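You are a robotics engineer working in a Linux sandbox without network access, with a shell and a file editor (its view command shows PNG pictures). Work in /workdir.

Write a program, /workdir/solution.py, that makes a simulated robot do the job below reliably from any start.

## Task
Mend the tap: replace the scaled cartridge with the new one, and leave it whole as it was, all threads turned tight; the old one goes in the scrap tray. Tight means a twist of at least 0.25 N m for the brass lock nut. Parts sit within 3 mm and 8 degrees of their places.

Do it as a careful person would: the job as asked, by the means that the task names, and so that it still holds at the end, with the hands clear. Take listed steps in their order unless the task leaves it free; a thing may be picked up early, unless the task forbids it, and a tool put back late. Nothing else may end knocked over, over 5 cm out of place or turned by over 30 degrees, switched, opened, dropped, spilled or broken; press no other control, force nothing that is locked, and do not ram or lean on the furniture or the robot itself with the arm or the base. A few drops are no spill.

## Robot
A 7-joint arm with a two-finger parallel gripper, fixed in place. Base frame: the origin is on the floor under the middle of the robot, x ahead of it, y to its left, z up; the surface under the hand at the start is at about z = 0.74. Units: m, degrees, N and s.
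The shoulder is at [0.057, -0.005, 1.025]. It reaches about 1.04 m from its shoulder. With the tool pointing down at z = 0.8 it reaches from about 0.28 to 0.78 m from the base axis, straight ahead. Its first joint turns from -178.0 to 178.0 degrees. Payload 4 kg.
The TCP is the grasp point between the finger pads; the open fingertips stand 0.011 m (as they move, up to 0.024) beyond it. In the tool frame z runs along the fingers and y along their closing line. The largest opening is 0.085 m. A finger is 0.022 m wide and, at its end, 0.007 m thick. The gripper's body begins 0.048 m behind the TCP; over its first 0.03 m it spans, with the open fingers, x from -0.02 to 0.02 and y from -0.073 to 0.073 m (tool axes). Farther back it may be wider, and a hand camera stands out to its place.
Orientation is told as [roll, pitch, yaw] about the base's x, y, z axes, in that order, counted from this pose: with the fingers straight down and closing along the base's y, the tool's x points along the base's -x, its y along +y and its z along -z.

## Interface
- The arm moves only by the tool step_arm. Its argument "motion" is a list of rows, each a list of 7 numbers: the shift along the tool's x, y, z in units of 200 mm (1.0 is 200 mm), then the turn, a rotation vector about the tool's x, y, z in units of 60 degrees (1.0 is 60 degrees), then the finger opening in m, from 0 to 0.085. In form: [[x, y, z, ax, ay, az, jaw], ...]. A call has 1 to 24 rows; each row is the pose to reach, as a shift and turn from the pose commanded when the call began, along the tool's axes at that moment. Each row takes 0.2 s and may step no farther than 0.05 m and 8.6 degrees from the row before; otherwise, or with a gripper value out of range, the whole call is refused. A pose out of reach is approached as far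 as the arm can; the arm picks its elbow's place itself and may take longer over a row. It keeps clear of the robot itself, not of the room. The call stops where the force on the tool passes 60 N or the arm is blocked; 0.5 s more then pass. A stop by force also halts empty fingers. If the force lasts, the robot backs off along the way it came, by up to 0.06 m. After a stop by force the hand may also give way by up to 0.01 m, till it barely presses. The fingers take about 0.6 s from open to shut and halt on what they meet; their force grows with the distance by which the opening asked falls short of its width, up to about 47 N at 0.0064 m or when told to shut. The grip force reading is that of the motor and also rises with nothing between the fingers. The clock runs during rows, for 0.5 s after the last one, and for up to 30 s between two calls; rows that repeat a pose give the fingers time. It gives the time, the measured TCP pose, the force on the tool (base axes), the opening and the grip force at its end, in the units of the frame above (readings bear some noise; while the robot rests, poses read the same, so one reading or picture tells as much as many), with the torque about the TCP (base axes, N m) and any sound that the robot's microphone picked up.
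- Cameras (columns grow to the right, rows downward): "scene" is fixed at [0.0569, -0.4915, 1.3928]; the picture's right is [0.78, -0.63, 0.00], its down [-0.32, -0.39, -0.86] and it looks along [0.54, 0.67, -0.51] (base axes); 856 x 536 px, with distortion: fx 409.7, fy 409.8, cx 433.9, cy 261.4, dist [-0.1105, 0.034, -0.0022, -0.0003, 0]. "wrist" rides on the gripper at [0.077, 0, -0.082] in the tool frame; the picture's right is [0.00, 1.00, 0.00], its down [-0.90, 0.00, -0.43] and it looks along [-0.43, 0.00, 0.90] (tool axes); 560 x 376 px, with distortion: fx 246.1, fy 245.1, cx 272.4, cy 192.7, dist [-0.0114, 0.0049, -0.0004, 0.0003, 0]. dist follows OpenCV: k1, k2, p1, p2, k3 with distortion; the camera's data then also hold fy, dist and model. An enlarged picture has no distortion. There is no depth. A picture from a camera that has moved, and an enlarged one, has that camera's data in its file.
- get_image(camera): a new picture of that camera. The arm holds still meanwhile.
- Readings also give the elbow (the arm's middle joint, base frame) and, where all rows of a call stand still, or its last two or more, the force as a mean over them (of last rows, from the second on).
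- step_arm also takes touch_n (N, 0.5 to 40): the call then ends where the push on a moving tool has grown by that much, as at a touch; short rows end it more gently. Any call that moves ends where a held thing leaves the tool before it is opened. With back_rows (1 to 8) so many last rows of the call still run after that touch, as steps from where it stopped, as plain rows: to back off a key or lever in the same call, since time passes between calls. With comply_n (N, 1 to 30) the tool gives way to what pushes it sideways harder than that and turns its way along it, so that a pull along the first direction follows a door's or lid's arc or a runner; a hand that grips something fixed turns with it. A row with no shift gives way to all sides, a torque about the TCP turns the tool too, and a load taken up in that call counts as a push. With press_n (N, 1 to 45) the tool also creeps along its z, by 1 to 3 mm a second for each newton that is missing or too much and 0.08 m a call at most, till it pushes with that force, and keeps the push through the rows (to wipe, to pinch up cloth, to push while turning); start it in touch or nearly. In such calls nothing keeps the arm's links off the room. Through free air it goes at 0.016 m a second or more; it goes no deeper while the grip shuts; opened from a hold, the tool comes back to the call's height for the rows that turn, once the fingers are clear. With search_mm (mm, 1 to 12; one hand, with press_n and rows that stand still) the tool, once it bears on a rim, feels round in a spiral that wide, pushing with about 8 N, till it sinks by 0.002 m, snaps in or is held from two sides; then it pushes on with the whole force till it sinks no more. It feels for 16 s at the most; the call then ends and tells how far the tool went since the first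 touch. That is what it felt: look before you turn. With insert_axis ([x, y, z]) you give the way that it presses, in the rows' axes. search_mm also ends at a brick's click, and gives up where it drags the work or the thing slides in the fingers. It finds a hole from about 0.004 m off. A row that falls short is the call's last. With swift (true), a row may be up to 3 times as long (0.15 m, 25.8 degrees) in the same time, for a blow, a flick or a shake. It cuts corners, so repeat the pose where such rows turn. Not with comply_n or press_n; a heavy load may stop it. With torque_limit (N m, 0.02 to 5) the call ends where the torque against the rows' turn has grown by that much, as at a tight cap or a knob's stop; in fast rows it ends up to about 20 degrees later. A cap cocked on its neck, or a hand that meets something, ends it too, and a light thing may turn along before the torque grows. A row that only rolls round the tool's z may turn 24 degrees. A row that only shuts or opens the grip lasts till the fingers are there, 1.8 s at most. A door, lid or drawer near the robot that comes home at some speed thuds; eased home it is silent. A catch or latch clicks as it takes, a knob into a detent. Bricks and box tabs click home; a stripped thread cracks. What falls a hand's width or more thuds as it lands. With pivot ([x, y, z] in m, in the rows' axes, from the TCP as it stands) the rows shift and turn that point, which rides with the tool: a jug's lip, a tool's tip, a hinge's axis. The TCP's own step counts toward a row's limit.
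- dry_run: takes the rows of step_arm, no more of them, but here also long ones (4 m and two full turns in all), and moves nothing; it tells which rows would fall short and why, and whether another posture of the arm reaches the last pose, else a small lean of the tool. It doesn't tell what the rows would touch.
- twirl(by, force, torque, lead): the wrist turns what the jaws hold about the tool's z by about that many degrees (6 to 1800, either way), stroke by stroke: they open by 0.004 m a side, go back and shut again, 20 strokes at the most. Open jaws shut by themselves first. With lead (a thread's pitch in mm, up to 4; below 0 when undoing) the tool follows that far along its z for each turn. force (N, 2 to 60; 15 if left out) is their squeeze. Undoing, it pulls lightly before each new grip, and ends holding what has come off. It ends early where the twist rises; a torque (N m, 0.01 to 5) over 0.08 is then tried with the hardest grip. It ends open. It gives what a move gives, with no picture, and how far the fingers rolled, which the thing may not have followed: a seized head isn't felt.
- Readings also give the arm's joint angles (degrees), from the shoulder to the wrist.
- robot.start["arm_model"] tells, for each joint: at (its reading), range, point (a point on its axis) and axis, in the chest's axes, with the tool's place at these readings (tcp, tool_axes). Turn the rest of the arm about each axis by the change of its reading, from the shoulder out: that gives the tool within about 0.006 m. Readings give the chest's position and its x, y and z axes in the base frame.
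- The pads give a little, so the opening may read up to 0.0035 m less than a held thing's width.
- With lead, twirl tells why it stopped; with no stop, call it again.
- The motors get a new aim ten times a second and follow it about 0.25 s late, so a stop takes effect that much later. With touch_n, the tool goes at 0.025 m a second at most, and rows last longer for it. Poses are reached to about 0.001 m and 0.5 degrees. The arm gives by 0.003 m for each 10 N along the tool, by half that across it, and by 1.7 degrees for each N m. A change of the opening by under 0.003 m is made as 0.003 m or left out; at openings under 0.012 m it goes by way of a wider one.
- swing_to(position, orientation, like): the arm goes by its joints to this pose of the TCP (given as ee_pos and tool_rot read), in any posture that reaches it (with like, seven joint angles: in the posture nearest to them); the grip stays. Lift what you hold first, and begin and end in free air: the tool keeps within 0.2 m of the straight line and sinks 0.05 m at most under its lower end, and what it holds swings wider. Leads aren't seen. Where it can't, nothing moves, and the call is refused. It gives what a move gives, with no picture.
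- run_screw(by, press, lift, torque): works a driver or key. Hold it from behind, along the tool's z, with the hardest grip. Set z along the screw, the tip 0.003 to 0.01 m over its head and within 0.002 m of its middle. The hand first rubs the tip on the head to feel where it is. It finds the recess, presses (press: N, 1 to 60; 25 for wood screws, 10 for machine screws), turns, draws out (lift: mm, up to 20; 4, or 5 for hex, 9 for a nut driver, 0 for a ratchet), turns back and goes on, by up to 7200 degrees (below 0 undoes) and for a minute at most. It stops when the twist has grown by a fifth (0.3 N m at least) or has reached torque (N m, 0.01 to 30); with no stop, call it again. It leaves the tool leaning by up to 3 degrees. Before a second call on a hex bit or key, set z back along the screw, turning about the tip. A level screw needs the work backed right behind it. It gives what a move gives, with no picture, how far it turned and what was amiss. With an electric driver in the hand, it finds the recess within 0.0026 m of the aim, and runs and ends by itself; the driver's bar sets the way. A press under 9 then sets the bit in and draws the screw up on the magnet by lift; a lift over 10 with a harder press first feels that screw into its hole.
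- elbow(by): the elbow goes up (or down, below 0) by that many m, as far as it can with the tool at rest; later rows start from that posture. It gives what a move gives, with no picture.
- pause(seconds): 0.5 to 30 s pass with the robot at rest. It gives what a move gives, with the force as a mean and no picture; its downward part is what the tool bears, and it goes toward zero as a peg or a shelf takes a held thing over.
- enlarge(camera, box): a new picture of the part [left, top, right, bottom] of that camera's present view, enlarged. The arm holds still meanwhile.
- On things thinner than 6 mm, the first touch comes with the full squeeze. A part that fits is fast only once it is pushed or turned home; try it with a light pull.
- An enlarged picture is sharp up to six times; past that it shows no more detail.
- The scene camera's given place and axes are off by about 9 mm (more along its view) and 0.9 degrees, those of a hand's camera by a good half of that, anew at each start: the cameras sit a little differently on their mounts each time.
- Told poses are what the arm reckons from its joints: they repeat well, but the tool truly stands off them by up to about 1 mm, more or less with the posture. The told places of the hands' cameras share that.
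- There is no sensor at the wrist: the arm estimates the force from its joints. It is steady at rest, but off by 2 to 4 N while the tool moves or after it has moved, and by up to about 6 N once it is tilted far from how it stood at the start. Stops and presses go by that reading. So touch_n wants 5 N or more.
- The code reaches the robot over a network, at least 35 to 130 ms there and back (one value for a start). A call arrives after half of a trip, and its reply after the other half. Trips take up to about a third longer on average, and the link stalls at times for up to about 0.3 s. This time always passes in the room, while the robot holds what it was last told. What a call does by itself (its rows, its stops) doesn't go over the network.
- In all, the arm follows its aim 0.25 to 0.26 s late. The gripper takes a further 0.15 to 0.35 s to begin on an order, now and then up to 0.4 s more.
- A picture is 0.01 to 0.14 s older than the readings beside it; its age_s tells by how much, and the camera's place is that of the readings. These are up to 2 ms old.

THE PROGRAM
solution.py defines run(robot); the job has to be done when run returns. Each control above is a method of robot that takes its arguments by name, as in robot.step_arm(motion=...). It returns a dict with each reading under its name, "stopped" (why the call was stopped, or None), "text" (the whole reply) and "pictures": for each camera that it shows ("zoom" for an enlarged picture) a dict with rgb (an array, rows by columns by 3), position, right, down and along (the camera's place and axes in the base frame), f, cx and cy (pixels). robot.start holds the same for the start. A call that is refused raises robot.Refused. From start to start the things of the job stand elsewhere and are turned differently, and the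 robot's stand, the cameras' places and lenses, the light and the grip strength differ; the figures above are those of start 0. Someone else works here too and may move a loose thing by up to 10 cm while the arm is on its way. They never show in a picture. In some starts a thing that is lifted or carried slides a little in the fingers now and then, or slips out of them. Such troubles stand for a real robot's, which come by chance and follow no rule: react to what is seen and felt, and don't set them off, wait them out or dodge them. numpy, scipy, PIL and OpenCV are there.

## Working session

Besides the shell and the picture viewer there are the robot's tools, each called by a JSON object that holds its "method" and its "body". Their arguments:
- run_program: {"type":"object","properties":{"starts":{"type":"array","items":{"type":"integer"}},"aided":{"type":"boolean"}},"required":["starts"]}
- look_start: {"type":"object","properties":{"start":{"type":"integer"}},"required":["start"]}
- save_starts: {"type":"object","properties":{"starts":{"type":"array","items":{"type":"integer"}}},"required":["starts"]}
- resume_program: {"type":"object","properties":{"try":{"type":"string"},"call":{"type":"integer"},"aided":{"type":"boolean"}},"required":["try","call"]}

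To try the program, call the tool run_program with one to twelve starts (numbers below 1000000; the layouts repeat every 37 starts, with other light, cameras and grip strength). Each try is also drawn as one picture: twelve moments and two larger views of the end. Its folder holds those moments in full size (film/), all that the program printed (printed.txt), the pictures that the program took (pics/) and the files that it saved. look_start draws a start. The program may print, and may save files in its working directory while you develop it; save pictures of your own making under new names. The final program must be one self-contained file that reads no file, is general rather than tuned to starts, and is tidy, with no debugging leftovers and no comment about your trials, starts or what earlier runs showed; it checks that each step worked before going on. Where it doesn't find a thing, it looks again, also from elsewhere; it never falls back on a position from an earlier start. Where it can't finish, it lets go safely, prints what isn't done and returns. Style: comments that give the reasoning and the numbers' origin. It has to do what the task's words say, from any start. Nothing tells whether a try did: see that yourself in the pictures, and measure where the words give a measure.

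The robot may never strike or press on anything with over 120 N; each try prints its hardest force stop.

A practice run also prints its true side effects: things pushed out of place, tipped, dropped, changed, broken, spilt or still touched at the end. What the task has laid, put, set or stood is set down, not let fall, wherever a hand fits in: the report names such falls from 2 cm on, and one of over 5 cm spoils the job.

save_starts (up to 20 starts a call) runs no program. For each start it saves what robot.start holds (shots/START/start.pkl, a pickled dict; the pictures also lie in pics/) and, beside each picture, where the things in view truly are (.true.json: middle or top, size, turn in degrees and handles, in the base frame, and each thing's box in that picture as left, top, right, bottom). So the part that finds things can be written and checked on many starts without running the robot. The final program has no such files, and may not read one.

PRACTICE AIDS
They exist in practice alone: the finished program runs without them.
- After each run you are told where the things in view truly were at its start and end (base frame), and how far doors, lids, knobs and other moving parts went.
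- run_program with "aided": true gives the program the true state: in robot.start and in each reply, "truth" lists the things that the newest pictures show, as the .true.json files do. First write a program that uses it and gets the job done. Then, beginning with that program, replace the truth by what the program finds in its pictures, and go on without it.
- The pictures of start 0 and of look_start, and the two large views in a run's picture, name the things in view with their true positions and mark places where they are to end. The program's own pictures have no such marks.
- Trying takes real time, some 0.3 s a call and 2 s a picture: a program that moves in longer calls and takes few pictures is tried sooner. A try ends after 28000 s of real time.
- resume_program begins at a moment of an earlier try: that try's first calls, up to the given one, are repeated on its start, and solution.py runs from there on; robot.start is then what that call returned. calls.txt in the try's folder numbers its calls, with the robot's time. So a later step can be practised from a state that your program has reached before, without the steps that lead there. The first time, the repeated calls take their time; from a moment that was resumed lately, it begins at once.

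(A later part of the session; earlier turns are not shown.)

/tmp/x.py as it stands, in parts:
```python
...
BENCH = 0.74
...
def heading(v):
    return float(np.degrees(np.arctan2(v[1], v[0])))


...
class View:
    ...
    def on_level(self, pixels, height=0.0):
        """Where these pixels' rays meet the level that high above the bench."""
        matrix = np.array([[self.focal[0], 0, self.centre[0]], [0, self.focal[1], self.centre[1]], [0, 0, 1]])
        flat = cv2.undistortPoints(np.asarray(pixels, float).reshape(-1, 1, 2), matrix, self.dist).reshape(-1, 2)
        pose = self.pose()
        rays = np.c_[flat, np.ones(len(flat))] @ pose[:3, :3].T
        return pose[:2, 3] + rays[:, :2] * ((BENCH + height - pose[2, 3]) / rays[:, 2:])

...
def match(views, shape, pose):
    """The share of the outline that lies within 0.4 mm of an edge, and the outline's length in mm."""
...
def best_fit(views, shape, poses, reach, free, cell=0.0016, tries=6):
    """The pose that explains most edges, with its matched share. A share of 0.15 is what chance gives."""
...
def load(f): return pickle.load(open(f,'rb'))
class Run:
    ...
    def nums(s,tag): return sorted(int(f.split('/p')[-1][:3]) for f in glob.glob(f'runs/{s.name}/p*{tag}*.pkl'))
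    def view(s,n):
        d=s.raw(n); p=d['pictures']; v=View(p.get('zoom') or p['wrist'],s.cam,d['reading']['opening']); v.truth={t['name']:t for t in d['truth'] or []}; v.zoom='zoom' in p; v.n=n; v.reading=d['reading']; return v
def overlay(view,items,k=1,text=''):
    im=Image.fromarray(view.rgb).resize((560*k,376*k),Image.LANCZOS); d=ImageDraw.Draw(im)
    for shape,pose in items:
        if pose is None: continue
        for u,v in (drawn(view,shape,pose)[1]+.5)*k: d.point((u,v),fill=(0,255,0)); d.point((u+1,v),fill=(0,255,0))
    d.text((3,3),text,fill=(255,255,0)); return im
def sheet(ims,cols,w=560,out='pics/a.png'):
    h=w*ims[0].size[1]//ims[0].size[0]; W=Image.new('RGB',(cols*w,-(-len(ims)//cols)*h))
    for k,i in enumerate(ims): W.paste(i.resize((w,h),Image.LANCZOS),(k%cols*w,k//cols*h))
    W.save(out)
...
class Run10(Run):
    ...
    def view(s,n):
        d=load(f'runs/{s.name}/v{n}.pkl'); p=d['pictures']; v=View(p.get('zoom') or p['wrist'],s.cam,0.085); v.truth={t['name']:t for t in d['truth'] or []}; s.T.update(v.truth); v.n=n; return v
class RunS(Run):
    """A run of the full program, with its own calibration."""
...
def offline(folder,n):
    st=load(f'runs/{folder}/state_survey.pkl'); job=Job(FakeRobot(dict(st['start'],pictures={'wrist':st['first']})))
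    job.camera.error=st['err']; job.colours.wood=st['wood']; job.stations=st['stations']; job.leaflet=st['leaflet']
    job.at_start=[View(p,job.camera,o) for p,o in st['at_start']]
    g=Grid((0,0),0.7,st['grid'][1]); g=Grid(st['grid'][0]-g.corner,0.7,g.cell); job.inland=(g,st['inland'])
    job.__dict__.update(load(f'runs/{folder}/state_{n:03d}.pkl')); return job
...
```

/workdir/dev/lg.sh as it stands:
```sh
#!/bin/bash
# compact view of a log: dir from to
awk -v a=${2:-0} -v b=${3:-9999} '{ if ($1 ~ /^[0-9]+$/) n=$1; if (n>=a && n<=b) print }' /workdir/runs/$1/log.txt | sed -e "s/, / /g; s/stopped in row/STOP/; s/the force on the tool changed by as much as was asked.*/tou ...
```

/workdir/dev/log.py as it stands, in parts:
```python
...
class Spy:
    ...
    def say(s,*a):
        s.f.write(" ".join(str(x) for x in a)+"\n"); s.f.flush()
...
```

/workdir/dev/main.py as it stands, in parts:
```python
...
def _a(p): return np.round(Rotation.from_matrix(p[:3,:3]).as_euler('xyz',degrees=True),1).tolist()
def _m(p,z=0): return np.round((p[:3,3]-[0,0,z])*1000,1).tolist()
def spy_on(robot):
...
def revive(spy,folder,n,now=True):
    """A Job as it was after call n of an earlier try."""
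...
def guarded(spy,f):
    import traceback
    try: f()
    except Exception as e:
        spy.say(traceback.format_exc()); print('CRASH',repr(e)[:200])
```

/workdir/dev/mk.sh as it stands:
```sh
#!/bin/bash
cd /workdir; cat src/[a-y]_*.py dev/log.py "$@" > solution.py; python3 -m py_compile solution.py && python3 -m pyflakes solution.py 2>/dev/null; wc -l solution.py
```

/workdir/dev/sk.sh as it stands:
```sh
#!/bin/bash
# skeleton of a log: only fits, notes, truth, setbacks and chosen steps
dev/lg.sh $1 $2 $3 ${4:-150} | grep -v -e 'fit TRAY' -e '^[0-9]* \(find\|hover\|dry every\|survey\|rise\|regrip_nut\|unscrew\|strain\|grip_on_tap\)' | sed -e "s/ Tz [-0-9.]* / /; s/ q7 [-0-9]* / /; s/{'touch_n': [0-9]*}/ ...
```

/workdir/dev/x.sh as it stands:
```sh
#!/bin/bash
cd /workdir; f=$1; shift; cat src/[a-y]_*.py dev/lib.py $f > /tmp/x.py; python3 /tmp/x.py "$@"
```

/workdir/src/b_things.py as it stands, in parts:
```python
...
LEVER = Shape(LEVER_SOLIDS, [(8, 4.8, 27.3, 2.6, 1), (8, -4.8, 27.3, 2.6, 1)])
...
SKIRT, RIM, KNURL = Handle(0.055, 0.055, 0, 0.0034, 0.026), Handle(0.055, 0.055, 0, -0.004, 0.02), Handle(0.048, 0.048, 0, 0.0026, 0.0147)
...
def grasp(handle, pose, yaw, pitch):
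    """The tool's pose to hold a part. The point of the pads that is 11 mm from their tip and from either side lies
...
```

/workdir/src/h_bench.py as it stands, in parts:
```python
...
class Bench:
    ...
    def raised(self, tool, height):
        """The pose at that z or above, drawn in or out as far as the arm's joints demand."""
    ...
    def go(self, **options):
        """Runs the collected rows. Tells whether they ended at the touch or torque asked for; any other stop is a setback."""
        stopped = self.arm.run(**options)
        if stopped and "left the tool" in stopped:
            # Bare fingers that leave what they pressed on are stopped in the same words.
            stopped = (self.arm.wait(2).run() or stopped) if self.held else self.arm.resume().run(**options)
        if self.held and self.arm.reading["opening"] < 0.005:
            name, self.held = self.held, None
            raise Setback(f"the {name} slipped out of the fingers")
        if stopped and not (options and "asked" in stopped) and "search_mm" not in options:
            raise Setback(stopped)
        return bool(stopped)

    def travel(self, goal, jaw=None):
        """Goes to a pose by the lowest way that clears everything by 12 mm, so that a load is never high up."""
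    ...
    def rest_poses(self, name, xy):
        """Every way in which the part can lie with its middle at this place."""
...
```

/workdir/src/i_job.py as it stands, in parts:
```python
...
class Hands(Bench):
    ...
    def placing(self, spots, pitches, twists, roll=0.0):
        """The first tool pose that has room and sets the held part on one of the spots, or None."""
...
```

```bash
cd /workdir; cat > dev/s2.sh <<'EOF'
#!/bin/bash
dev/sk.sh $1 $2 $3 ${4:-135} | grep -v -e unwind -e 'note pick' -e ' tumble ' | sed -e 's/ F \[[^]]*\]//; s/ \[0\.[0-9]* 0\.[0-9]*\]$//'
EOF
chmod +x dev/s2.sh; dev/s2.sh 020_start57 36 72; echo; dev/s2.sh 020_start4 35 80
```

```text
   fit LEVER 0.54 [410.0 283.4 6.6] [0 17.0 -7.5] 527
  T mixer lever [0.453 0.277 0.753] -98.0 tilt 177
48 pick [417.6 281.2 69.7] [0.1 16.7 -7.4] op 60.1 0  
50 reach_down [417.4 280.7 28.4] [0.1 16.7 -7.4] op 60.1 0  
51 pick [417.3 281.1 28.8] [-0.1 16.8 -7.4] op 41.9 51  
   note regard [0.4224] [5.9 0.1 -2.7] [0 -1.4 0]
  T mixer lever [0.453 0.276 0.783] -97.0 tilt 177
   square? False lean -1 0.042
54 touch_down [546.7 252.1 60.3] [0.2 1.3 -152.0] op 41.9 52  
55 touch_down [546.1 251.4 32.6] [0.2 1.3 -152.0] op 41.9 52  ['STOP 5: touch
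56 park [546.1 251.4 32.6] [0.2 1.3 -152.0] op 60.1 0  
   fit LEVER 0.68 [541.8 249.0 27.1] [180.0 -2.0 -152.6] 353
  T mixer lever [0.508 0.231 0.753] 118.0 tilt 177
61 pick [545.6 250.7 62.3] [0 -25.0 -152.8] op 60.4 0  
63 reach_down [545.5 250.6 26.9] [0 -25.0 -152.8] op 60.4 0  
64 pick [545.5 250.6 27.1] [0 -25.0 -152.8] op 41.9 51  
   note regard [0.5179] [0.8 -0.1 1.4] [0 0.6 0]
  T mixer lever [0.509 0.231 0.782] 118.0 tilt 177
   square? False lean -157 0.042
68 touch_down [513.5 202.6 133.6] [0.3 69.9 118.0] op 41.9 52  
69 touch_down [514.6 202.2 98.9] [0.2 69.9 117.9] op 41.9 51  ['STOP 7: touch
70 roll_flat [483.2 261.4 30.1] [-0.1 0.6 117.8] op 41.3 50  
71 park [483.5 261.6 30.0] [-0.1 0.6 117.8] op 60.4 0  

   fit LEVER 0.79 [42.2 -471.9 27.1] [-180.0 -2.0 -131.1] 290
  T mixer lever [0.017 -0.5 0.753] 138.0 tilt 177
46 pick [17.6 -499.2 59.4] [0.1 -0.1 48.9] op 37.6 0  
48 reach_down [16.9 -500.4 27.2] [0.1 -0.1 49.0] op 37.6 0  
49 pick [17.9 -500.0 27.4] [0 -0.1 49.0] op 22.1 42  
   note regard [0.4775] [4.1 0.6 9.0] [0 -0.5 0]
  T mixer lever [0.016 -0.5 0.783] 139.0 tilt 177
   square? False lean -178 0.0195
52 touch_down [-50.5 -513.5 73.9] [-0.4 -1.5 78.4] op 22.1 42  
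53 touch_down [-49.9 -513.9 28.7] [-0.4 -1.4 78.4] op 22.1 42  ['STOP 8: touch
54 park [-49.9 -513.9 28.8] [-0.4 -1.4 78.4] op 38.1 0  
   fit LEVER 0.62 [-42.6 -477.0 27.1] [-180.0 -2.0 -100.4] 333
  T mixer lever [-0.05 -0.514 0.753] 168.0 tilt 177
58 pick [-42.7 -477.4 59.0] [0 -0.1 79.4] op 60.0 0  
60 reach_down [-42.9 -476.7 25.3] [0 -0.1 79.4] op 60.0 0  
61 pick [-42.7 -476.4 25.2] [0 -0.1 79.8] op 41.9 42  
   note regard [0.6938] [-0.6 0.1 0.3] [0 1.1 0]
  T mixer lever [-0.051 -0.514 0.783] 169.0 tilt 177
   square? False lean -178 0.042
64 touch_down [-42.9 -480.3 63.7] [0.3 -2.4 78.4] op 41.9 42  
65 touch_down [-43.6 -480.9 25.1] [0.2 -2.0 78.4] op 41.9 42  ['STOP 8: touch
66 park [-43.5 -480.9 25.1] [0.2 -2.0 78.4] op 60.0 0  
   fit LEVER 0.63 [-44.3 -480.6 27.1] [-180.0 -2.0 -101.5] 327
  T mixer lever [-0.052 -0.518 0.753] 167.0 tilt 177
70 pick [-44.2 -480.7 59.0] [-0.1 -0.1 78.3] op 60.0 0  
72 reach_down [-44.1 -480.3 24.1] [-0.1 -0.1 78.3] op 60.0 0  
73 pick [-44.1 -480.4 24.4] [-0.1 -0.1 78.3] op 41.9 42  
   note regard [0.6921] [-0.1 0.2 0.4] [0 1.1 0]
  T mixer lever [-0.053 -0.518 0.783] 167.0 tilt 177
   square? False lean -178 0.042
76 touch_down [-43.2 -481.3 62.8] [0.1 -2.4 78.3] op 41.9 42  
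77 touch_down [-43.2 -481.6 24.5] [0 -2.1 78.2] op 41.9 42  ['STOP 8: touch
78 park [-43.2 -481.6 24.5] [0 -2.1 78.2] op 60.0 0  
   fit LEVER 0.63 [-43.5 -481.2 27.1] [-180.0 -2.0 -102.8] 325
  T mixer lever [-0.052 -0.518 0.753] 167.0 tilt 177
```

```bash
cd /workdir && dev/s2.sh 020_start6 38 95; echo; dev/s2.sh 020_start13 34 48; echo;  dev/s2.sh 020_start69 36 70
```

```text
   fit LEVER 0.53 [513.8 -94.7 6.6] [0 17.0 -68.5] 553
  T mixer lever [0.53 -0.135 0.753] -159.0 tilt 177
49 pick [515.4 -101.4 70.7] [-0.4 17.2 -68.3] op 60.5 0  
51 reach_down [516.2 -101.3 29.5] [-0.4 17.2 -68.3] op 60.5 0  
52 pick [516.3 -101.3 29.8] [-0.4 17.2 -68.3] op 42.1 48  
   note regard [0.4336] [6.2 0.6 -3.4] [0 1.1 0]
  T mixer lever [0.53 -0.136 0.783] -159.0 tilt 177
   square? False lean 1 0.042
55 touch_down [486.8 136.0 63.7] [-0.1 -1.0 -161.7] op 42.1 48  
56 touch_down [487.0 136.0 33.9] [-0.1 -1.1 -161.7] op 42.1 48  ['STOP 6: touch
57 park [487.0 136.0 33.9] [-0.1 -1.1 -161.7] op 60.1 0  
   fit LEVER 0.69 [479.2 132.9 27.1] [180.0 -2.0 -161.7] 349
  T mixer lever [0.444 0.122 0.753] 108.0 tilt 177
62 pick [484.4 134.1 62.2] [-0.2 -35.0 -161.8] op 60.1 0  
64 reach_down [484.3 134.6 26.5] [-0.2 -35.0 -161.8] op 60.1 0  
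65 pick [484.4 134.7 26.7] [-0.2 -35.0 -161.8] op 42.1 48  
   note regard [0.5498] [2.3 -0.9 1.4] [0 1.4 0]
  T mixer lever [0.444 0.122 0.783] 108.0 tilt 177
   square? False lean -147 0.042
69 touch_down [432.5 112.4 128.5] [0.8 69.9 78.6] op 42.1 48  
70 touch_down [432.1 111.9 112.3] [0.9 70.1 78.7] op 31.0 2  ['STOP 2: the hel
71 touch_down [432.1 111.8 112.3] [0.8 70.0 78.6] op 0 38  
>>> Setback the lever slipped out of the fingers
   fit LEVER 0.52 [389.4 279.6 20.9] [-90.0 6.7 167.8] 420
   fit LEVER 0.53 [383.9 280.8 20.9] [-90.0 6.7 168.4] 377
  T mixer lever [0.348 0.273 0.757] -12.0 tilt 90
85 pick [381.8 267.9 72.4] [0.2 -0.2 168.3] op 47.9 0  
87 reach_down [381.3 267.7 32.3] [0.2 -0.2 168.3] op 47.9 0  
88 pick [381.3 267.8 32.5] [0.2 -0.2 168.3] op 25.6 48  
   note regard [0.5822] [-0.5 2.5 0.1] [0 -0.1 12.4]
  T mixer lever [0.347 0.273 0.787] -12.0 tilt 90
   square? False lean -123 0.026
92 touch_down [470.6 155.0 68.5] [45.1 -0.1 -162.0] op 25.6 47  
93 touch_down [471.1 155.0 46.7] [45.2 -0.1 -162.0] op 0 38  ['STOP 2: the held
94 touch_down [471.1 155.0 46.8] [45.1 -0.1 -162.0] op 0 39  
>>> Setback the lever slipped out of the fingers
>>> RESULT lever False 57 calls

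   fit LEVER 0.66 [529.8 -76.1 0] [0 0 120.5] 584
  T mixer lever [0.511 -0.044 0.756] -149.0 tilt 0
>>> Setback the hand has no room to take the lever
   fit LEVER 0.64 [529.9 -76.2 0] [0 0 119.8] 456
  T mixer lever [0.511 -0.044 0.756] -149.0 tilt 0
>>> Setback the hand has no room to take the lever
>>> RESULT lever False 14 calls

   fit LEVER 0.53 [420.5 -63.7 27.1] [180.0 -2.0 -39.3] 493
   fit LEVER 0.71 [512.6 -135.9 27.1] [180.0 -2.0 141.0] 231
  T mixer lever [0.482 -0.109 0.756] -129.0 tilt 0
49 pick [482.7 -112.7 59.4] [0.1 0.2 141.2] op 28.1 0  
51 reach_down [483.0 -112.3 26.9] [0 0.2 141.2] op 28.1 0  
52 pick [483.0 -112.1 27.1] [0 0.2 141.2] op 21.6 44  
   note regard [0.4959] [3.9 -0.3 8.0] [0 1.1 0]
  T mixer lever [0.48 -0.111 0.786] -129.0 tilt 0
   square? False lean 178 0.0195
55 touch_down [463.4 -0.1 63.6] [0.1 2.2 -179.9] op 21.6 44  
56 touch_down [463.7 -0.3 26.9] [0.2 2.2 -179.9] op 21.6 43  ['STOP 7: touch
57 park [463.7 -0.3 26.8] [0.2 2.2 -179.9] op 37.4 0  
   fit LEVER 0.65 [498.6 -0.4 0] [0 0 178.9] 492
  T mixer lever [0.462 0 0.756] -90.0 tilt 0
61 pick [495.8 -0.3 64.3] [0 15.1 179.0] op 60.1 0  
63 reach_down [496.5 -0.8 48.4] [0.3 15.1 179.0] op 60.1 1  ['STOP 3: touch
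>>> Setback the fingers met something on the way down
   fit LEVER 0.64 [498.7 -0.2 0] [0 0 178.8] 478
  T mixer lever [0.462 0 0.756] -90.0 tilt 0
67 pick [495.8 0.3 63.8] [-0.4 14.8 179.1] op 60.1 0  
69 reach_down [496.0 0 48.3] [0 14.8 179.0] op 60.1 1  ['STOP 3: touch
>>> Setback the fingers met something on the way down
>>> RESULT lever False 34 calls
```

```bash
cd /workdir && for d in runs/01[3-9]* runs/020*; do grep -H -B1 "left the tool" $d/log.txt 2>/dev/null | grep -A1 -v "left the tool" | grep "left the tool" | grep -v "press_home\|>>>" | sed -e 's/runs.//; s/.log.txt//; s/, / /g; s/stopped in //; s/: the held.*heard/ heard/; s/: the held.*//; s/ Tz [-0-9.]* / /; s/ q7 [-0-9]* / /; s/ F \[[^]]*\]//' | cut -c1-150; done; grep -h ">>>.*slipped" runs/01[3-9]*/log.txt runs/020*/log.txt | sort | uniq -c
```

```text
016_start0:466 rise t759.3 n2 [523.3 -79.0 54.2] [0.0 0.1 167.5] op 0.0 20  ['row 2
016_start0:485 put_on t785.6 n13 [561.1 -41.7 189.9] [0.3 0.0 167.5] op 0.0 25  ['row 7
017_start55:18 touch_down t29.0 n16 [592.4 -246.6 193.5] [0.0 -0.1 155.6] op 30.7 0  ['row 9
017_start55:89 put_on t168.1 n21 [483.0 -151.4 195.8] [-0.3 0.0 115.9] op 0.0 38  ['heard: thud' 'row 11
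017_start57:17 strain t28.9 n5 [653.4 100.1 204.2] [-0.1 0.5 -179.9] op 0.0 42  ['heard: pop' 'row 5
017_start57:19 rise t30.9 n3 [651.7 100.9 241.5] [-0.1 0.1 -179.8] op 0.0 39  ['row 3
017_start57:36 touch_down t54.6 n15 [565.6 194.9 210.3] [0.0 -29.2 178.5] op 20.5 2  ['out of reach approached as far as the arm can: row 6 (row 6: jo
018_start24:22 touch_down t44.3 n14 [610.8 113.0 63.8] [-0.1 38.9 -167.9] op 17.6 3  ['row 14
019_start0:52 touch_down t92.0 n13 [484.8 -62.3 66.4] [-0.3 2.2 -177.6] op 0.0 38  ['row 10
019_start0:209 lift_clear t358.6 n6 [650.2 49.1 187.8] [0.1 -0.3 -30.0] op 14.4 2  ['row 6
019_start48:31 tumble t52.3 n16 [612.8 -47.8 129.0] [-1.7 77.6 -148.2] op 30.8 0  ['heard: thud' 'row 16
019_start48:61 tumble t102.2 n21 [755.7 25.7 162.4] [0.2 -0.1 -177.9] op 0.0 29  ['row 3
019_start48:216 rise t373.2 n3 [628.0 -63.7 70.2] [-0.3 54.7 111.5] op 18.5 3  ['row 3
019_start48:218 rise t375.2 n3 [628.4 -63.0 111.9] [-0.2 54.7 111.6] op 0.0 30  ['row 3
019_start57:204 rise t329.2 n2 [608.7 -107.3 54.8] [-0.1 -34.9 -161.4] op 28.4 3  ['row 2
019_start6:60 rise t110.6 n2 [699.0 -125.2 95.6] [0.1 -10.1 -131.4] op 0.0 38  ['row 2
020_start6:70 touch_down t122.2 n8 [432.1 111.9 112.3] [0.9 70.1 78.7] op 31.0 2 {'touch_n': 6} ['row 2
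020_start6:93 touch_down t155.3 n8 [471.1 155.0 46.7] [45.2 -0.1 -162.0] op 0.0 38 {'touch_n': 6} ['row 2
020_start6:337 touch_down t535.6 n15 [456.4 129.1 61.4] [0.2 -23.5 -163.3] op 0.0 38  ['row 1
020_start69:190 rise t332.5 n2 [561.7 -220.0 53.5] [0.2 54.9 -173.4] op 37.4 0  ['row 2
      3 >>> Setback the lever slipped out of the fingers
      3 >>> Setback the nut slipped out of the fingers
      6 >>> Setback: the lever slipped out of the fingers.
      1 >>> Setback: the new cartridge slipped out of the fingers.
      2 >>> Setback: the nut slipped out of the fingers.
      1 >>> monkey the lever slipped out of the fingers
      2 >>> monkey the new cartridge slipped out of the fingers
      1 >>> monkey the nut slipped out of the fingers
```

```bash
cd /workdir && dev/s2.sh 020_start57 108 145; echo; dev/s2.sh 020_start6 195 232; echo;  dev/s2.sh 020_start4 345 366 250 | tail -12; dev/lg.sh 020_start48 158 163 200
```

```text
   fit SHROUD 0.59 [584.1 -104.7 28.1] [-180.0 0 -179.6] 388
  T dome shroud [0.627 -0.113 0.807] -99.0 tilt 107
123 pick [577.9 -103.3 60.3] [0.3 54.9 169.0] op 73.3 0  
125 reach_down [577.9 -103.5 27.7] [0.2 54.8 168.9] op 73.3 0  
126 pick [577.8 -103.5 27.8] [0.2 54.8 168.9] op 55.1 52  
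   note regard [0.7529] [0.1 -0.3 -4.7] [0 0 0]
  T dome shroud [0.585 -0.106 0.786] -96.0 tilt 180
   square? False lean 125 0.055
130 touch_down [505.1 -17.7 69.4] [-0.2 -35.3 177.7] op 55.1 53  
131 touch_down [505.4 -17.7 34.9] [-0.2 -35.2 177.7] op 55.1 51  ['STOP 7: touc
132 park [505.4 -17.7 34.9] [-0.2 -35.3 177.7] op 72.9 0  
   fit SHROUD 0.62 [511.6 3.5 27.5] [-177.6 90.0 0] 186
  T dome shroud [0.495 0.003 0.768] -93.0 tilt 90
136 pick [504.7 3.5 86.6] [-0.1 -0.1 177.8] op 72.9 0  
138 reach_down [504.7 3.5 35.2] [-0.1 -0.1 177.8] op 72.9 0  
139 pick [504.7 3.6 35.3] [-0.1 -0.1 177.8] op 54.5 51  
   note regard [0.4445] [-5.5 -0.2 -4.0] [0 0 0]
  T dome shroud [0.494 0.003 0.795] -96.0 tilt 95
   square? False lean 90 0.055
142 touch_down [499.1 -17.3 70.4] [-0.1 0 177.8] op 54.5 52  
143 touch_down [498.7 -17.4 37.5] [-0.1 -0.1 177.8] op 54.5 52  ['STOP 6: touch
144 park [498.9 -17.5 37.5] [-0.1 -0.1 177.8] op 73.3 0  

   fit NUT 0.36 [484.2 54.8 17.3] [180.0 0 179.7] 342
   fit NUT 0.53 [567.5 -220.8 17.3] [180.0 0 177.1] 322
  T brass lock nut [0.59 -0.236 0.776] 172.0 tilt 107
207 pick [560.2 -218.7 48.6] [-0.3 54.8 156.4] op 66.2 0  
209 reach_down [559.9 -218.6 22.2] [-0.3 54.8 156.4] op 66.2 0  
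210 pick [559.8 -218.5 22.3] [-0.3 54.8 156.4] op 49.0 47  
   note regard [0.5843] [0.1 -0.2 -2.6] [0 0 0]
  T brass lock nut [0.569 -0.222 0.778] 147.0 tilt 180
   square? False lean 125 0.048
214 touch_down [458.8 121.6 66.0] [0 -35.1 167.8] op 49.0 48  
215 touch_down [458.4 121.6 33.2] [0 -35.1 167.8] op 49.0 47  ['STOP 6: touch
216 park [458.4 121.6 33.2] [0 -35.1 167.8] op 65.5 0  
   fit NUT 0.67 [452.7 118.3 23.2] [-167.9 90.0 0] 136
  T brass lock nut [0.445 0.122 0.765] 77.0 tilt 90
220 pick [439.5 120.8 77.2] [-0.2 -0.1 168.0] op 66.2 0  
222 reach_down [439.7 121.9 31.9] [-0.2 -0.1 168.1] op 66.2 0  
223 pick [439.6 121.8 32.0] [-0.2 -0.1 168.1] op 48.2 48  
   note regard [0.5668] [-1.6 0.3 -0.7] [0 0 0]
  T brass lock nut [0.445 0.121 0.794] 77.0 tilt 90
   square? False lean 90 0.048
226 touch_down [441.1 124.3 66.9] [-0.3 -0.1 -161.9] op 48.2 48  
227 touch_down [441.1 123.9 31.8] [-0.3 -0.1 -162.0] op 48.2 47  ['STOP 6: touch
228 park [441.1 123.9 31.8] [-0.3 -0.1 -162.0] op 65.9 0  
   fit NUT 0.73 [436.8 122.2 23.2] [-17.7 90.0 0] 136
  T brass lock nut [0.446 0.126 0.765] 107.0 tilt 90

353 park [235.4 -336.5 27.8] [0.2 42.2 57.2] op 66.4 0  
   fit NUT 0.54 [232.4 -337.2 17.3] [-180.0 0 -175.2] 335
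  T brass lock nut [0.233 -0.337 0.748] -173.0 tilt 180
357 dry would fall short: row 1 (row 1: joint 6 7 at its end (1 is at the shoulder); short by 0
359 pick [211.5 -298.3 99.5] [0.3 24.4 137.5] op 66.4 0  ['out of reach approached as far as the arm can: row 3 (row 3: joint 4 at its end (1 is at the shoulder); short']
>>> Setback out of reach
   fit NUT 0.54 [232.3 -337.0 17.3] [180.0 0 178.7] 337
  T brass lock nut [0.233 -0.337 0.748] -173.0 tilt 180
363 dry would fall short: row 1 (row 1: joint 6 7 at its end (1 is at the shoulder); short by 0
365 pick [210.4 -297.9 99.5] [-0.3 24.3 136.8] op 66.4 0  ['out of reach approached as far as the arm can: row 3 (row 3: joint 4 at its end (1 is at the shoulder); short']
>>> Setback out of reach
>>> RESULT nut False 50 calls
158 reach_down t280.4 n4 [489.2 228.8 25.5] [-0.2 -35.3 -151.6] F [0.9 1.9 -0.8] Tz 0.27 op 66.1 0 q7 10 {'touch_n': 7} 
159 tumble t282.3 n2 [489.3 228.8 25.7] [-0.2 -35.3 -151.6] F [0.96 1.88 -0.79] Tz 0.25 op 48.7 36 q7 10  
160 rise t283.3 n2 [488.9 228.5 55.0] [-0.2 -35.3 -151.6] F [3.6 1.3 -1.6] Tz 0.14 op 48.7 35 q7 10  
161 dry every row is in reach
162 tumble t289.1 n20 [633.3 -111.0 89.1] [-65.7 75.1 103.0] F [-20.69 -8.13 44.03] Tz -0.35 op 48.7 35 q7 18  ['heard: thud' 'stops so far: 1 the hardest at 75 N' 'STOP 20: the force on the tool pass
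>>> monkey STOP 20: the force on the tool passed its limit at 75 N (the readings are from after the stop); the commanded pose is now the measured one
163 rise t290.0 n2 [633.5 -111.1 110.3] [-66.4 75.3 102.2] F [-2.6 0.3 0.3] Tz 0.02 op 48.7 36 q7 18  ['stops so far: 1 the hardest at 75 N']
   note regard [0.6844] [-2.7 -2.0 0.8] [-0.2 0.4 0]
  T brass lock nut [0.651 -0.115 0.851] -124.0 tilt 118 [0.818 0.884]
```

```bash
cd /workdir && cat > /tmp/t.py <<'EOF'
rows=[]
for f in sorted(glob.glob('runs/0[12][90]_*/p*.pkl')):
    if 'regard' not in f and '_pick' not in f: continue
    r=load(f)['reading']
    if abs(r['tool_rot'][1])>20:
        b=heading(np.array(r['ee_pos'][:2])-[.057,-.005])
        rows.append((r['elbow'][2],f[5:24],round(np.hypot(r['ee_pos'][0]-.057,r['ee_pos'][1]),2),round(r['tool_rot'][1]),round((r['tool_rot'][2]-b)%360),round(b),np.round(r['joint angles']).astype(int).tolist()))
rows.sort()
for r in rows[:8]+rows[8::12]: print(*r)
EOF
dev/x.sh /tmp/t.py; ls runs/020_start48/film | head -20; grep -n "^16[12]" runs/020_start48/calls.txt | cut -c1-200
```

```text
1.0629 020_start4/p331_squ 0.46 55 149 -119 [-44, 84, 72, 140, 27, -36, -112]
1.0681 020_start4/p335_squ 0.46 55 150 -119 [-44, 83, 72, 140, 28, -36, -111]
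1.0911 019_start69/p130_re 0.42 40 153 21 [-11, 82, -87, 145, 118, 108, -135]
1.0948 020_start69/p225_sq 0.58 55 118 -22 [40, 80, 70, 95, -24, 31, -72]
1.109 020_start69/p221_sq 0.58 55 118 -22 [40, 78, 71, 96, -24, 32, -71]
1.1311 020_start48/p164_re 0.59 75 113 -10 [-35, 76, -28, 132, 12, -103, 18]
1.139 020_start4/p112_squ 0.57 -35 136 -105 [-109, 74, 27, 35, -42, 107, -25]
1.142 019_start6/p318_squ 0.55 55 194 -21 [8, 73, 61, 133, -144, 90, 131]
1.146 019_start6/p322_squ 0.55 55 194 -21 [8, 72, 62, 133, -143, 90, 131]
1.169 019_start6/p336_squ 0.55 55 195 -21 [6, 69, 57, 134, -144, 87, 136]
1.1901 019_start6/p280_squ 0.55 55 194 -21 [-68, 68, -48, 131, -2, -49, 57]
1.2341 020_start6/p063_squ 0.45 -35 180 18 [22, 60, 10, 65, -7, 90, 6]
1.252 019_start6/p308_squ 0.55 55 194 -21 [-10, 57, 33, 133, -145, 73, 156]
1.2777 019_start0/p367_squ 0.55 55 180 -22 [-16, 53, 8, 135, 4, -62, -7]
1.2799 019_start0/p353_squ 0.55 55 180 -22 [-17, 53, 7, 135, 3, -62, -6]
1.282 019_start0/p371_squ 0.55 55 180 -22 [-16, 52, 8, 135, 4, -62, -7]
1.2841 020_start13/p301_sq 0.57 55 179 -18 [-24, 52, -8, 130, -3, -57, 7]
1.305 020_start4/p096_squ 0.49 48 181 -102 [-122, 48, -24, 141, -10, -55, 22]
1.37 019_start69/p109_li 0.64 24 179 0 [-1, 35, -2, 86, 2, 36, -1]
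00_0s.png
01_20s.png
02_39s.png
03_59s.png
04_79s.png
05_100s.png
06_127s.png
07_150s.png
08_189s.png
09_231s.png
10_275s.png
11_317s.png
161:161 283.4 s dry_run
162:162 289.1 s step_arm
```

```bash
cd /workdir && ls runs/020_start48/state*; cat > dev/e_hit.py <<'EOF'
def run(robot):
    spy=spy_on(robot); job=revive(spy,'020_start48',STATE); guarded(spy,lambda: test(job,spy))
def test(job,spy):
    arm=job.arm; pose=job.places.pop('nut'); job.held,job.handle='nut',KNURL; arm.jaw=0.0
    job.in_hand=np.linalg.inv(grasp(KNURL,pose,arm.angles[0],-35))@pose
    spots=[s for s in job.spots()[:25]]; spots.sort(key=lambda s:-np.linalg.norm(s-arm.shoulder[:2]))
    tool=job.placing(spots,(72,65,58),(180,150,210,120,240,90,270)); spy.say(_m(tool,BENCH),_a(tool),{k:_m(v) for k,v in job.places.items()})
    def go():
        q=arm.queue; spy.say([np.round(s*[1e3,1e3,1e3,1,1,1]-[0,0,740,0,0,0]).tolist() for s,_ in q])
        for i in range(0,len(q),3):
            arm.queue=q[i:i+3]; s=arm.run(); spy.say(np.round(arm.reading['joint angles']).tolist(),arm.reading['elbow'])
            if s: break
        spy.get_image(camera='scene')
    job.go=go; job.travel(job.raised(tool,tool[2,3]+0.012))
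EOF
n=$(ls runs/020_start48/state_1* | tail -2 | head -1 | sed 's/.*state_//; s/.pkl//'); echo "STATE=$((10#$n))" >> dev/e_hit.py; tail -1 dev/e_hit.py; dev/mk.sh dev/main.py dev/e_hit.py
```

```text
runs/020_start48/state_011.pkl
runs/020_start48/state_022.pkl
runs/020_start48/state_071.pkl
runs/020_start48/state_082.pkl
runs/020_start48/state_123.pkl
runs/020_start48/state_146.pkl
runs/020_start48/state_182.pkl
runs/020_start48/state_survey.pkl
STATE=146
1567 solution.py
```

{"method": "resume_program", "body": {"try": "020_start48", "call": 160, "aided": true}}

```text
start 48: the program ran to its end; ended at 294 s after 9 calls; force stops 0; side effects: tap nut is still touched; picture: runs/021_start48/film.png
truly, at the start (base frame, m): new cartridge middle [0.761, 0.027, 0.775], turned 131.0 degrees; chrome dome shroud middle [0.7, 0.15, 0.861], turned -90.0 degrees; chrome mixer lever middle [0.663, 0.15, 0.897], turned -90.0 degrees; scrap tray top [0.623, 0.39, 0.744], turned -121.0 degrees
truly, at the end (base frame, m): new cartridge middle [0.761, 0.027, 0.775], turned 131.0 degrees; brass lock nut middle [0.629, -0.108, 0.776], turned -118.0 degrees; chrome dome shroud middle [0.559, -0.047, 0.747], turned 23.0 degrees; mixer tap leaflet middle [0.978, -0.011, 0.873], turned -80.0 degrees
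```

```bash
cd /workdir && dev/lg.sh 021_start48 0 20 700 | sed -e 's/\.0\b//g; s/ Tz [-0-9.]* / /' | cut -c1-620; dev/s2.sh 020_start48 96 123 | tail -8
```

```text
1 dry every row is in reach
[612.6 -106.1 24.7] [0 72 169.1] {'old cartridge': [701 149.4 825] 'new cartridge': [760.8 26 740] 'lever': [576.1 34.2 740.8]}
[[489 229 82 208 -35 0] [489 229 82 208 -35 0] [499 203 82 205 -27 0] [508 177 82 202 -19 0] [518 151 82 199 -11 0] [527 126 82 196 -2 0] [537 100 82 193 6 0] [546 74 82 190 14 0] [556 48 82 187 22 0] [565 23 82 184 31 0] [575 -3 82 181 39 0] [584 -29 82 178 47 0] [594 -55 82 175 55 0] [603 -80 82 172 64 0] [613 -106 82 169 72 0] [613 -106 82 169 72 0] [613 -106 59 169 72 0] [613 -106 37 169 72 0] [613 -106 37 169 72 0] [613 -106 37 169 72 0]]
2 test t284.8 n3 [498.2 203.4 82.2] [-0.1 -27.1 -154.9] F [1.4 1.2 -0.1] op 48.7 36 q7 15  
[38 59 29 64 -20 90 15] [0.3501 0.2162 1.2399]
3 test t286 n3 [527.1 125.1 82.9] [-0.3 -2.1 -163.9] F [0.8 1.5 1] op 48.7 36 q7 28  
[38 44 38 95 -32 54 28] [0.2961 0.1759 1.326]
4 test t287.4 n3 [555.3 49.2 82.6] [-0.2 22.7 -172.9] F [1.5 0.9 1] op 48.7 36 q7 59  
[19 33 19 119 -60 13 59] [0.2791 0.068 1.3783]
5 test t290 n3 [583.8 -29.1 82.1] [-0.3 47.4 177.7] F [-2 -0.4 1.9] op 48.7 35 q7 44  
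[-36 51 -44 134 -26 -51 44] [0.3212 -0.1959 1.2911]
6 test t291.4 n3 [611.5 -106.4 82.6] [-0.5 72 168.6] F [-2.2 3.2 0] op 48.7 36 q7 36  
[-38 73 -35 136 3 -92 36] [0.3699 -0.2541 1.1529]
7 test t292.6 n3 [611.8 -106 36.5] [-0.3 72 168.6] F [-1.1 3 2.9] op 48.7 36 q7 36  
[-37 80 -31 132 7 -95 36] [0.3869 -0.254 1.103]
8 test t293.5 n2 [611.7 -106 37] [-0.3 72 168.6] F [-1.36 3.13 3.02] op 48.7 36 q7 36  
[-37 80 -31 132 7 -95 36] [0.386 -0.254 1.104]
   fit SHROUD 0.35 [582.8 -79.5 12.8] [180.0 43.0 -113.4] 359
  T dome shroud [0.584 -0.073 0.747] 28.0 tilt 52
>>> Setback not found
   fit SHROUD 0.34 [578.8 -76.5 12.8] [-180.0 43.0 -118.8] 357
  T dome shroud [0.581 -0.07 0.747] 28.0 tilt 52
>>> Setback not found
>>> RESULT shroud False 23 calls
```

```bash
cd /workdir && cat > /tmp/t.py <<'EOF'
ims=[]
J=offline('020_start57',84); J.tap=J.tray=None
for run,lo,hi in (('020_start57',36,60),('020_start6',38,48),('020_start69',36,48),('020_start6',72,85)):
  R=RunS(run)
  for n in [n for n in R.nums('examine') if lo<=n<=hi]:
    v=R.view(n); T=[t for k,t in v.truth.items() if 'lever' in k]
    if not T: continue
    xy=v.on_level([[280,188]],0.02)[0]; poses=J.rest_poses('lever',xy); out=[]
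    for k in range(5):
        p,s=best_fit([v],LEVER,poses[60*k:60*k+60],0.032,[0,1,5],tries=3); L=match([v],LEVER,p)[1]; out.append((round((s-.15)*L),round(s,2),round(L),p))
    print(run,n,T[0]['tilt'],[o[:3] for o in out])
    ims.append(overlay(v,[(LEVER,max(out,key=lambda o:o[0])[3])],text=f'{run} {n} {T[0]["tilt"]}'))
sheet(ims[:6],3,520)
EOF
dev/x.sh /tmp/t.py 2>&1 | grep -v -i gimbal | sed 's/np.float64//g'
```

```text
020_start57 47 177 [(160, (0.46), 517), (204, (0.54), 527), (201, (0.66), 393), (56, (0.3), 388), (127, (0.43), 450)]
020_start57 59 177 [(131, (0.43), 470), (143, (0.48), 430), (186, (0.68), 353), (20, (0.21), 308), (39, (0.24), 454)]
020_start6 48 177 [(155, (0.45), 515), (211, (0.53), 554), (207, (0.67), 398), (56, (0.25), 542), (31, (0.23), 369)]
020_start69 46 0 [(112, (0.34), 596), (158, (0.41), 620), (187, (0.53), 494), (60, (0.28), 466), (66, (0.29), 460)]
020_start69 48 0 [(66, (0.27), 526), (79, (0.31), 490), (99, (0.4), 399), (104, (0.37), 479), (84, (0.3), 546)]
020_start6 82 90 [(43, (0.23), 554), (49, (0.23), 596), (80, (0.35), 389), (106, (0.4), 418), (163, (0.54), 417)]
020_start6 84 90 [(14, (0.17), 585), (36, (0.21), 576), (77, (0.31), 467), (84, (0.39), 350), (158, (0.58), 371)]
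```

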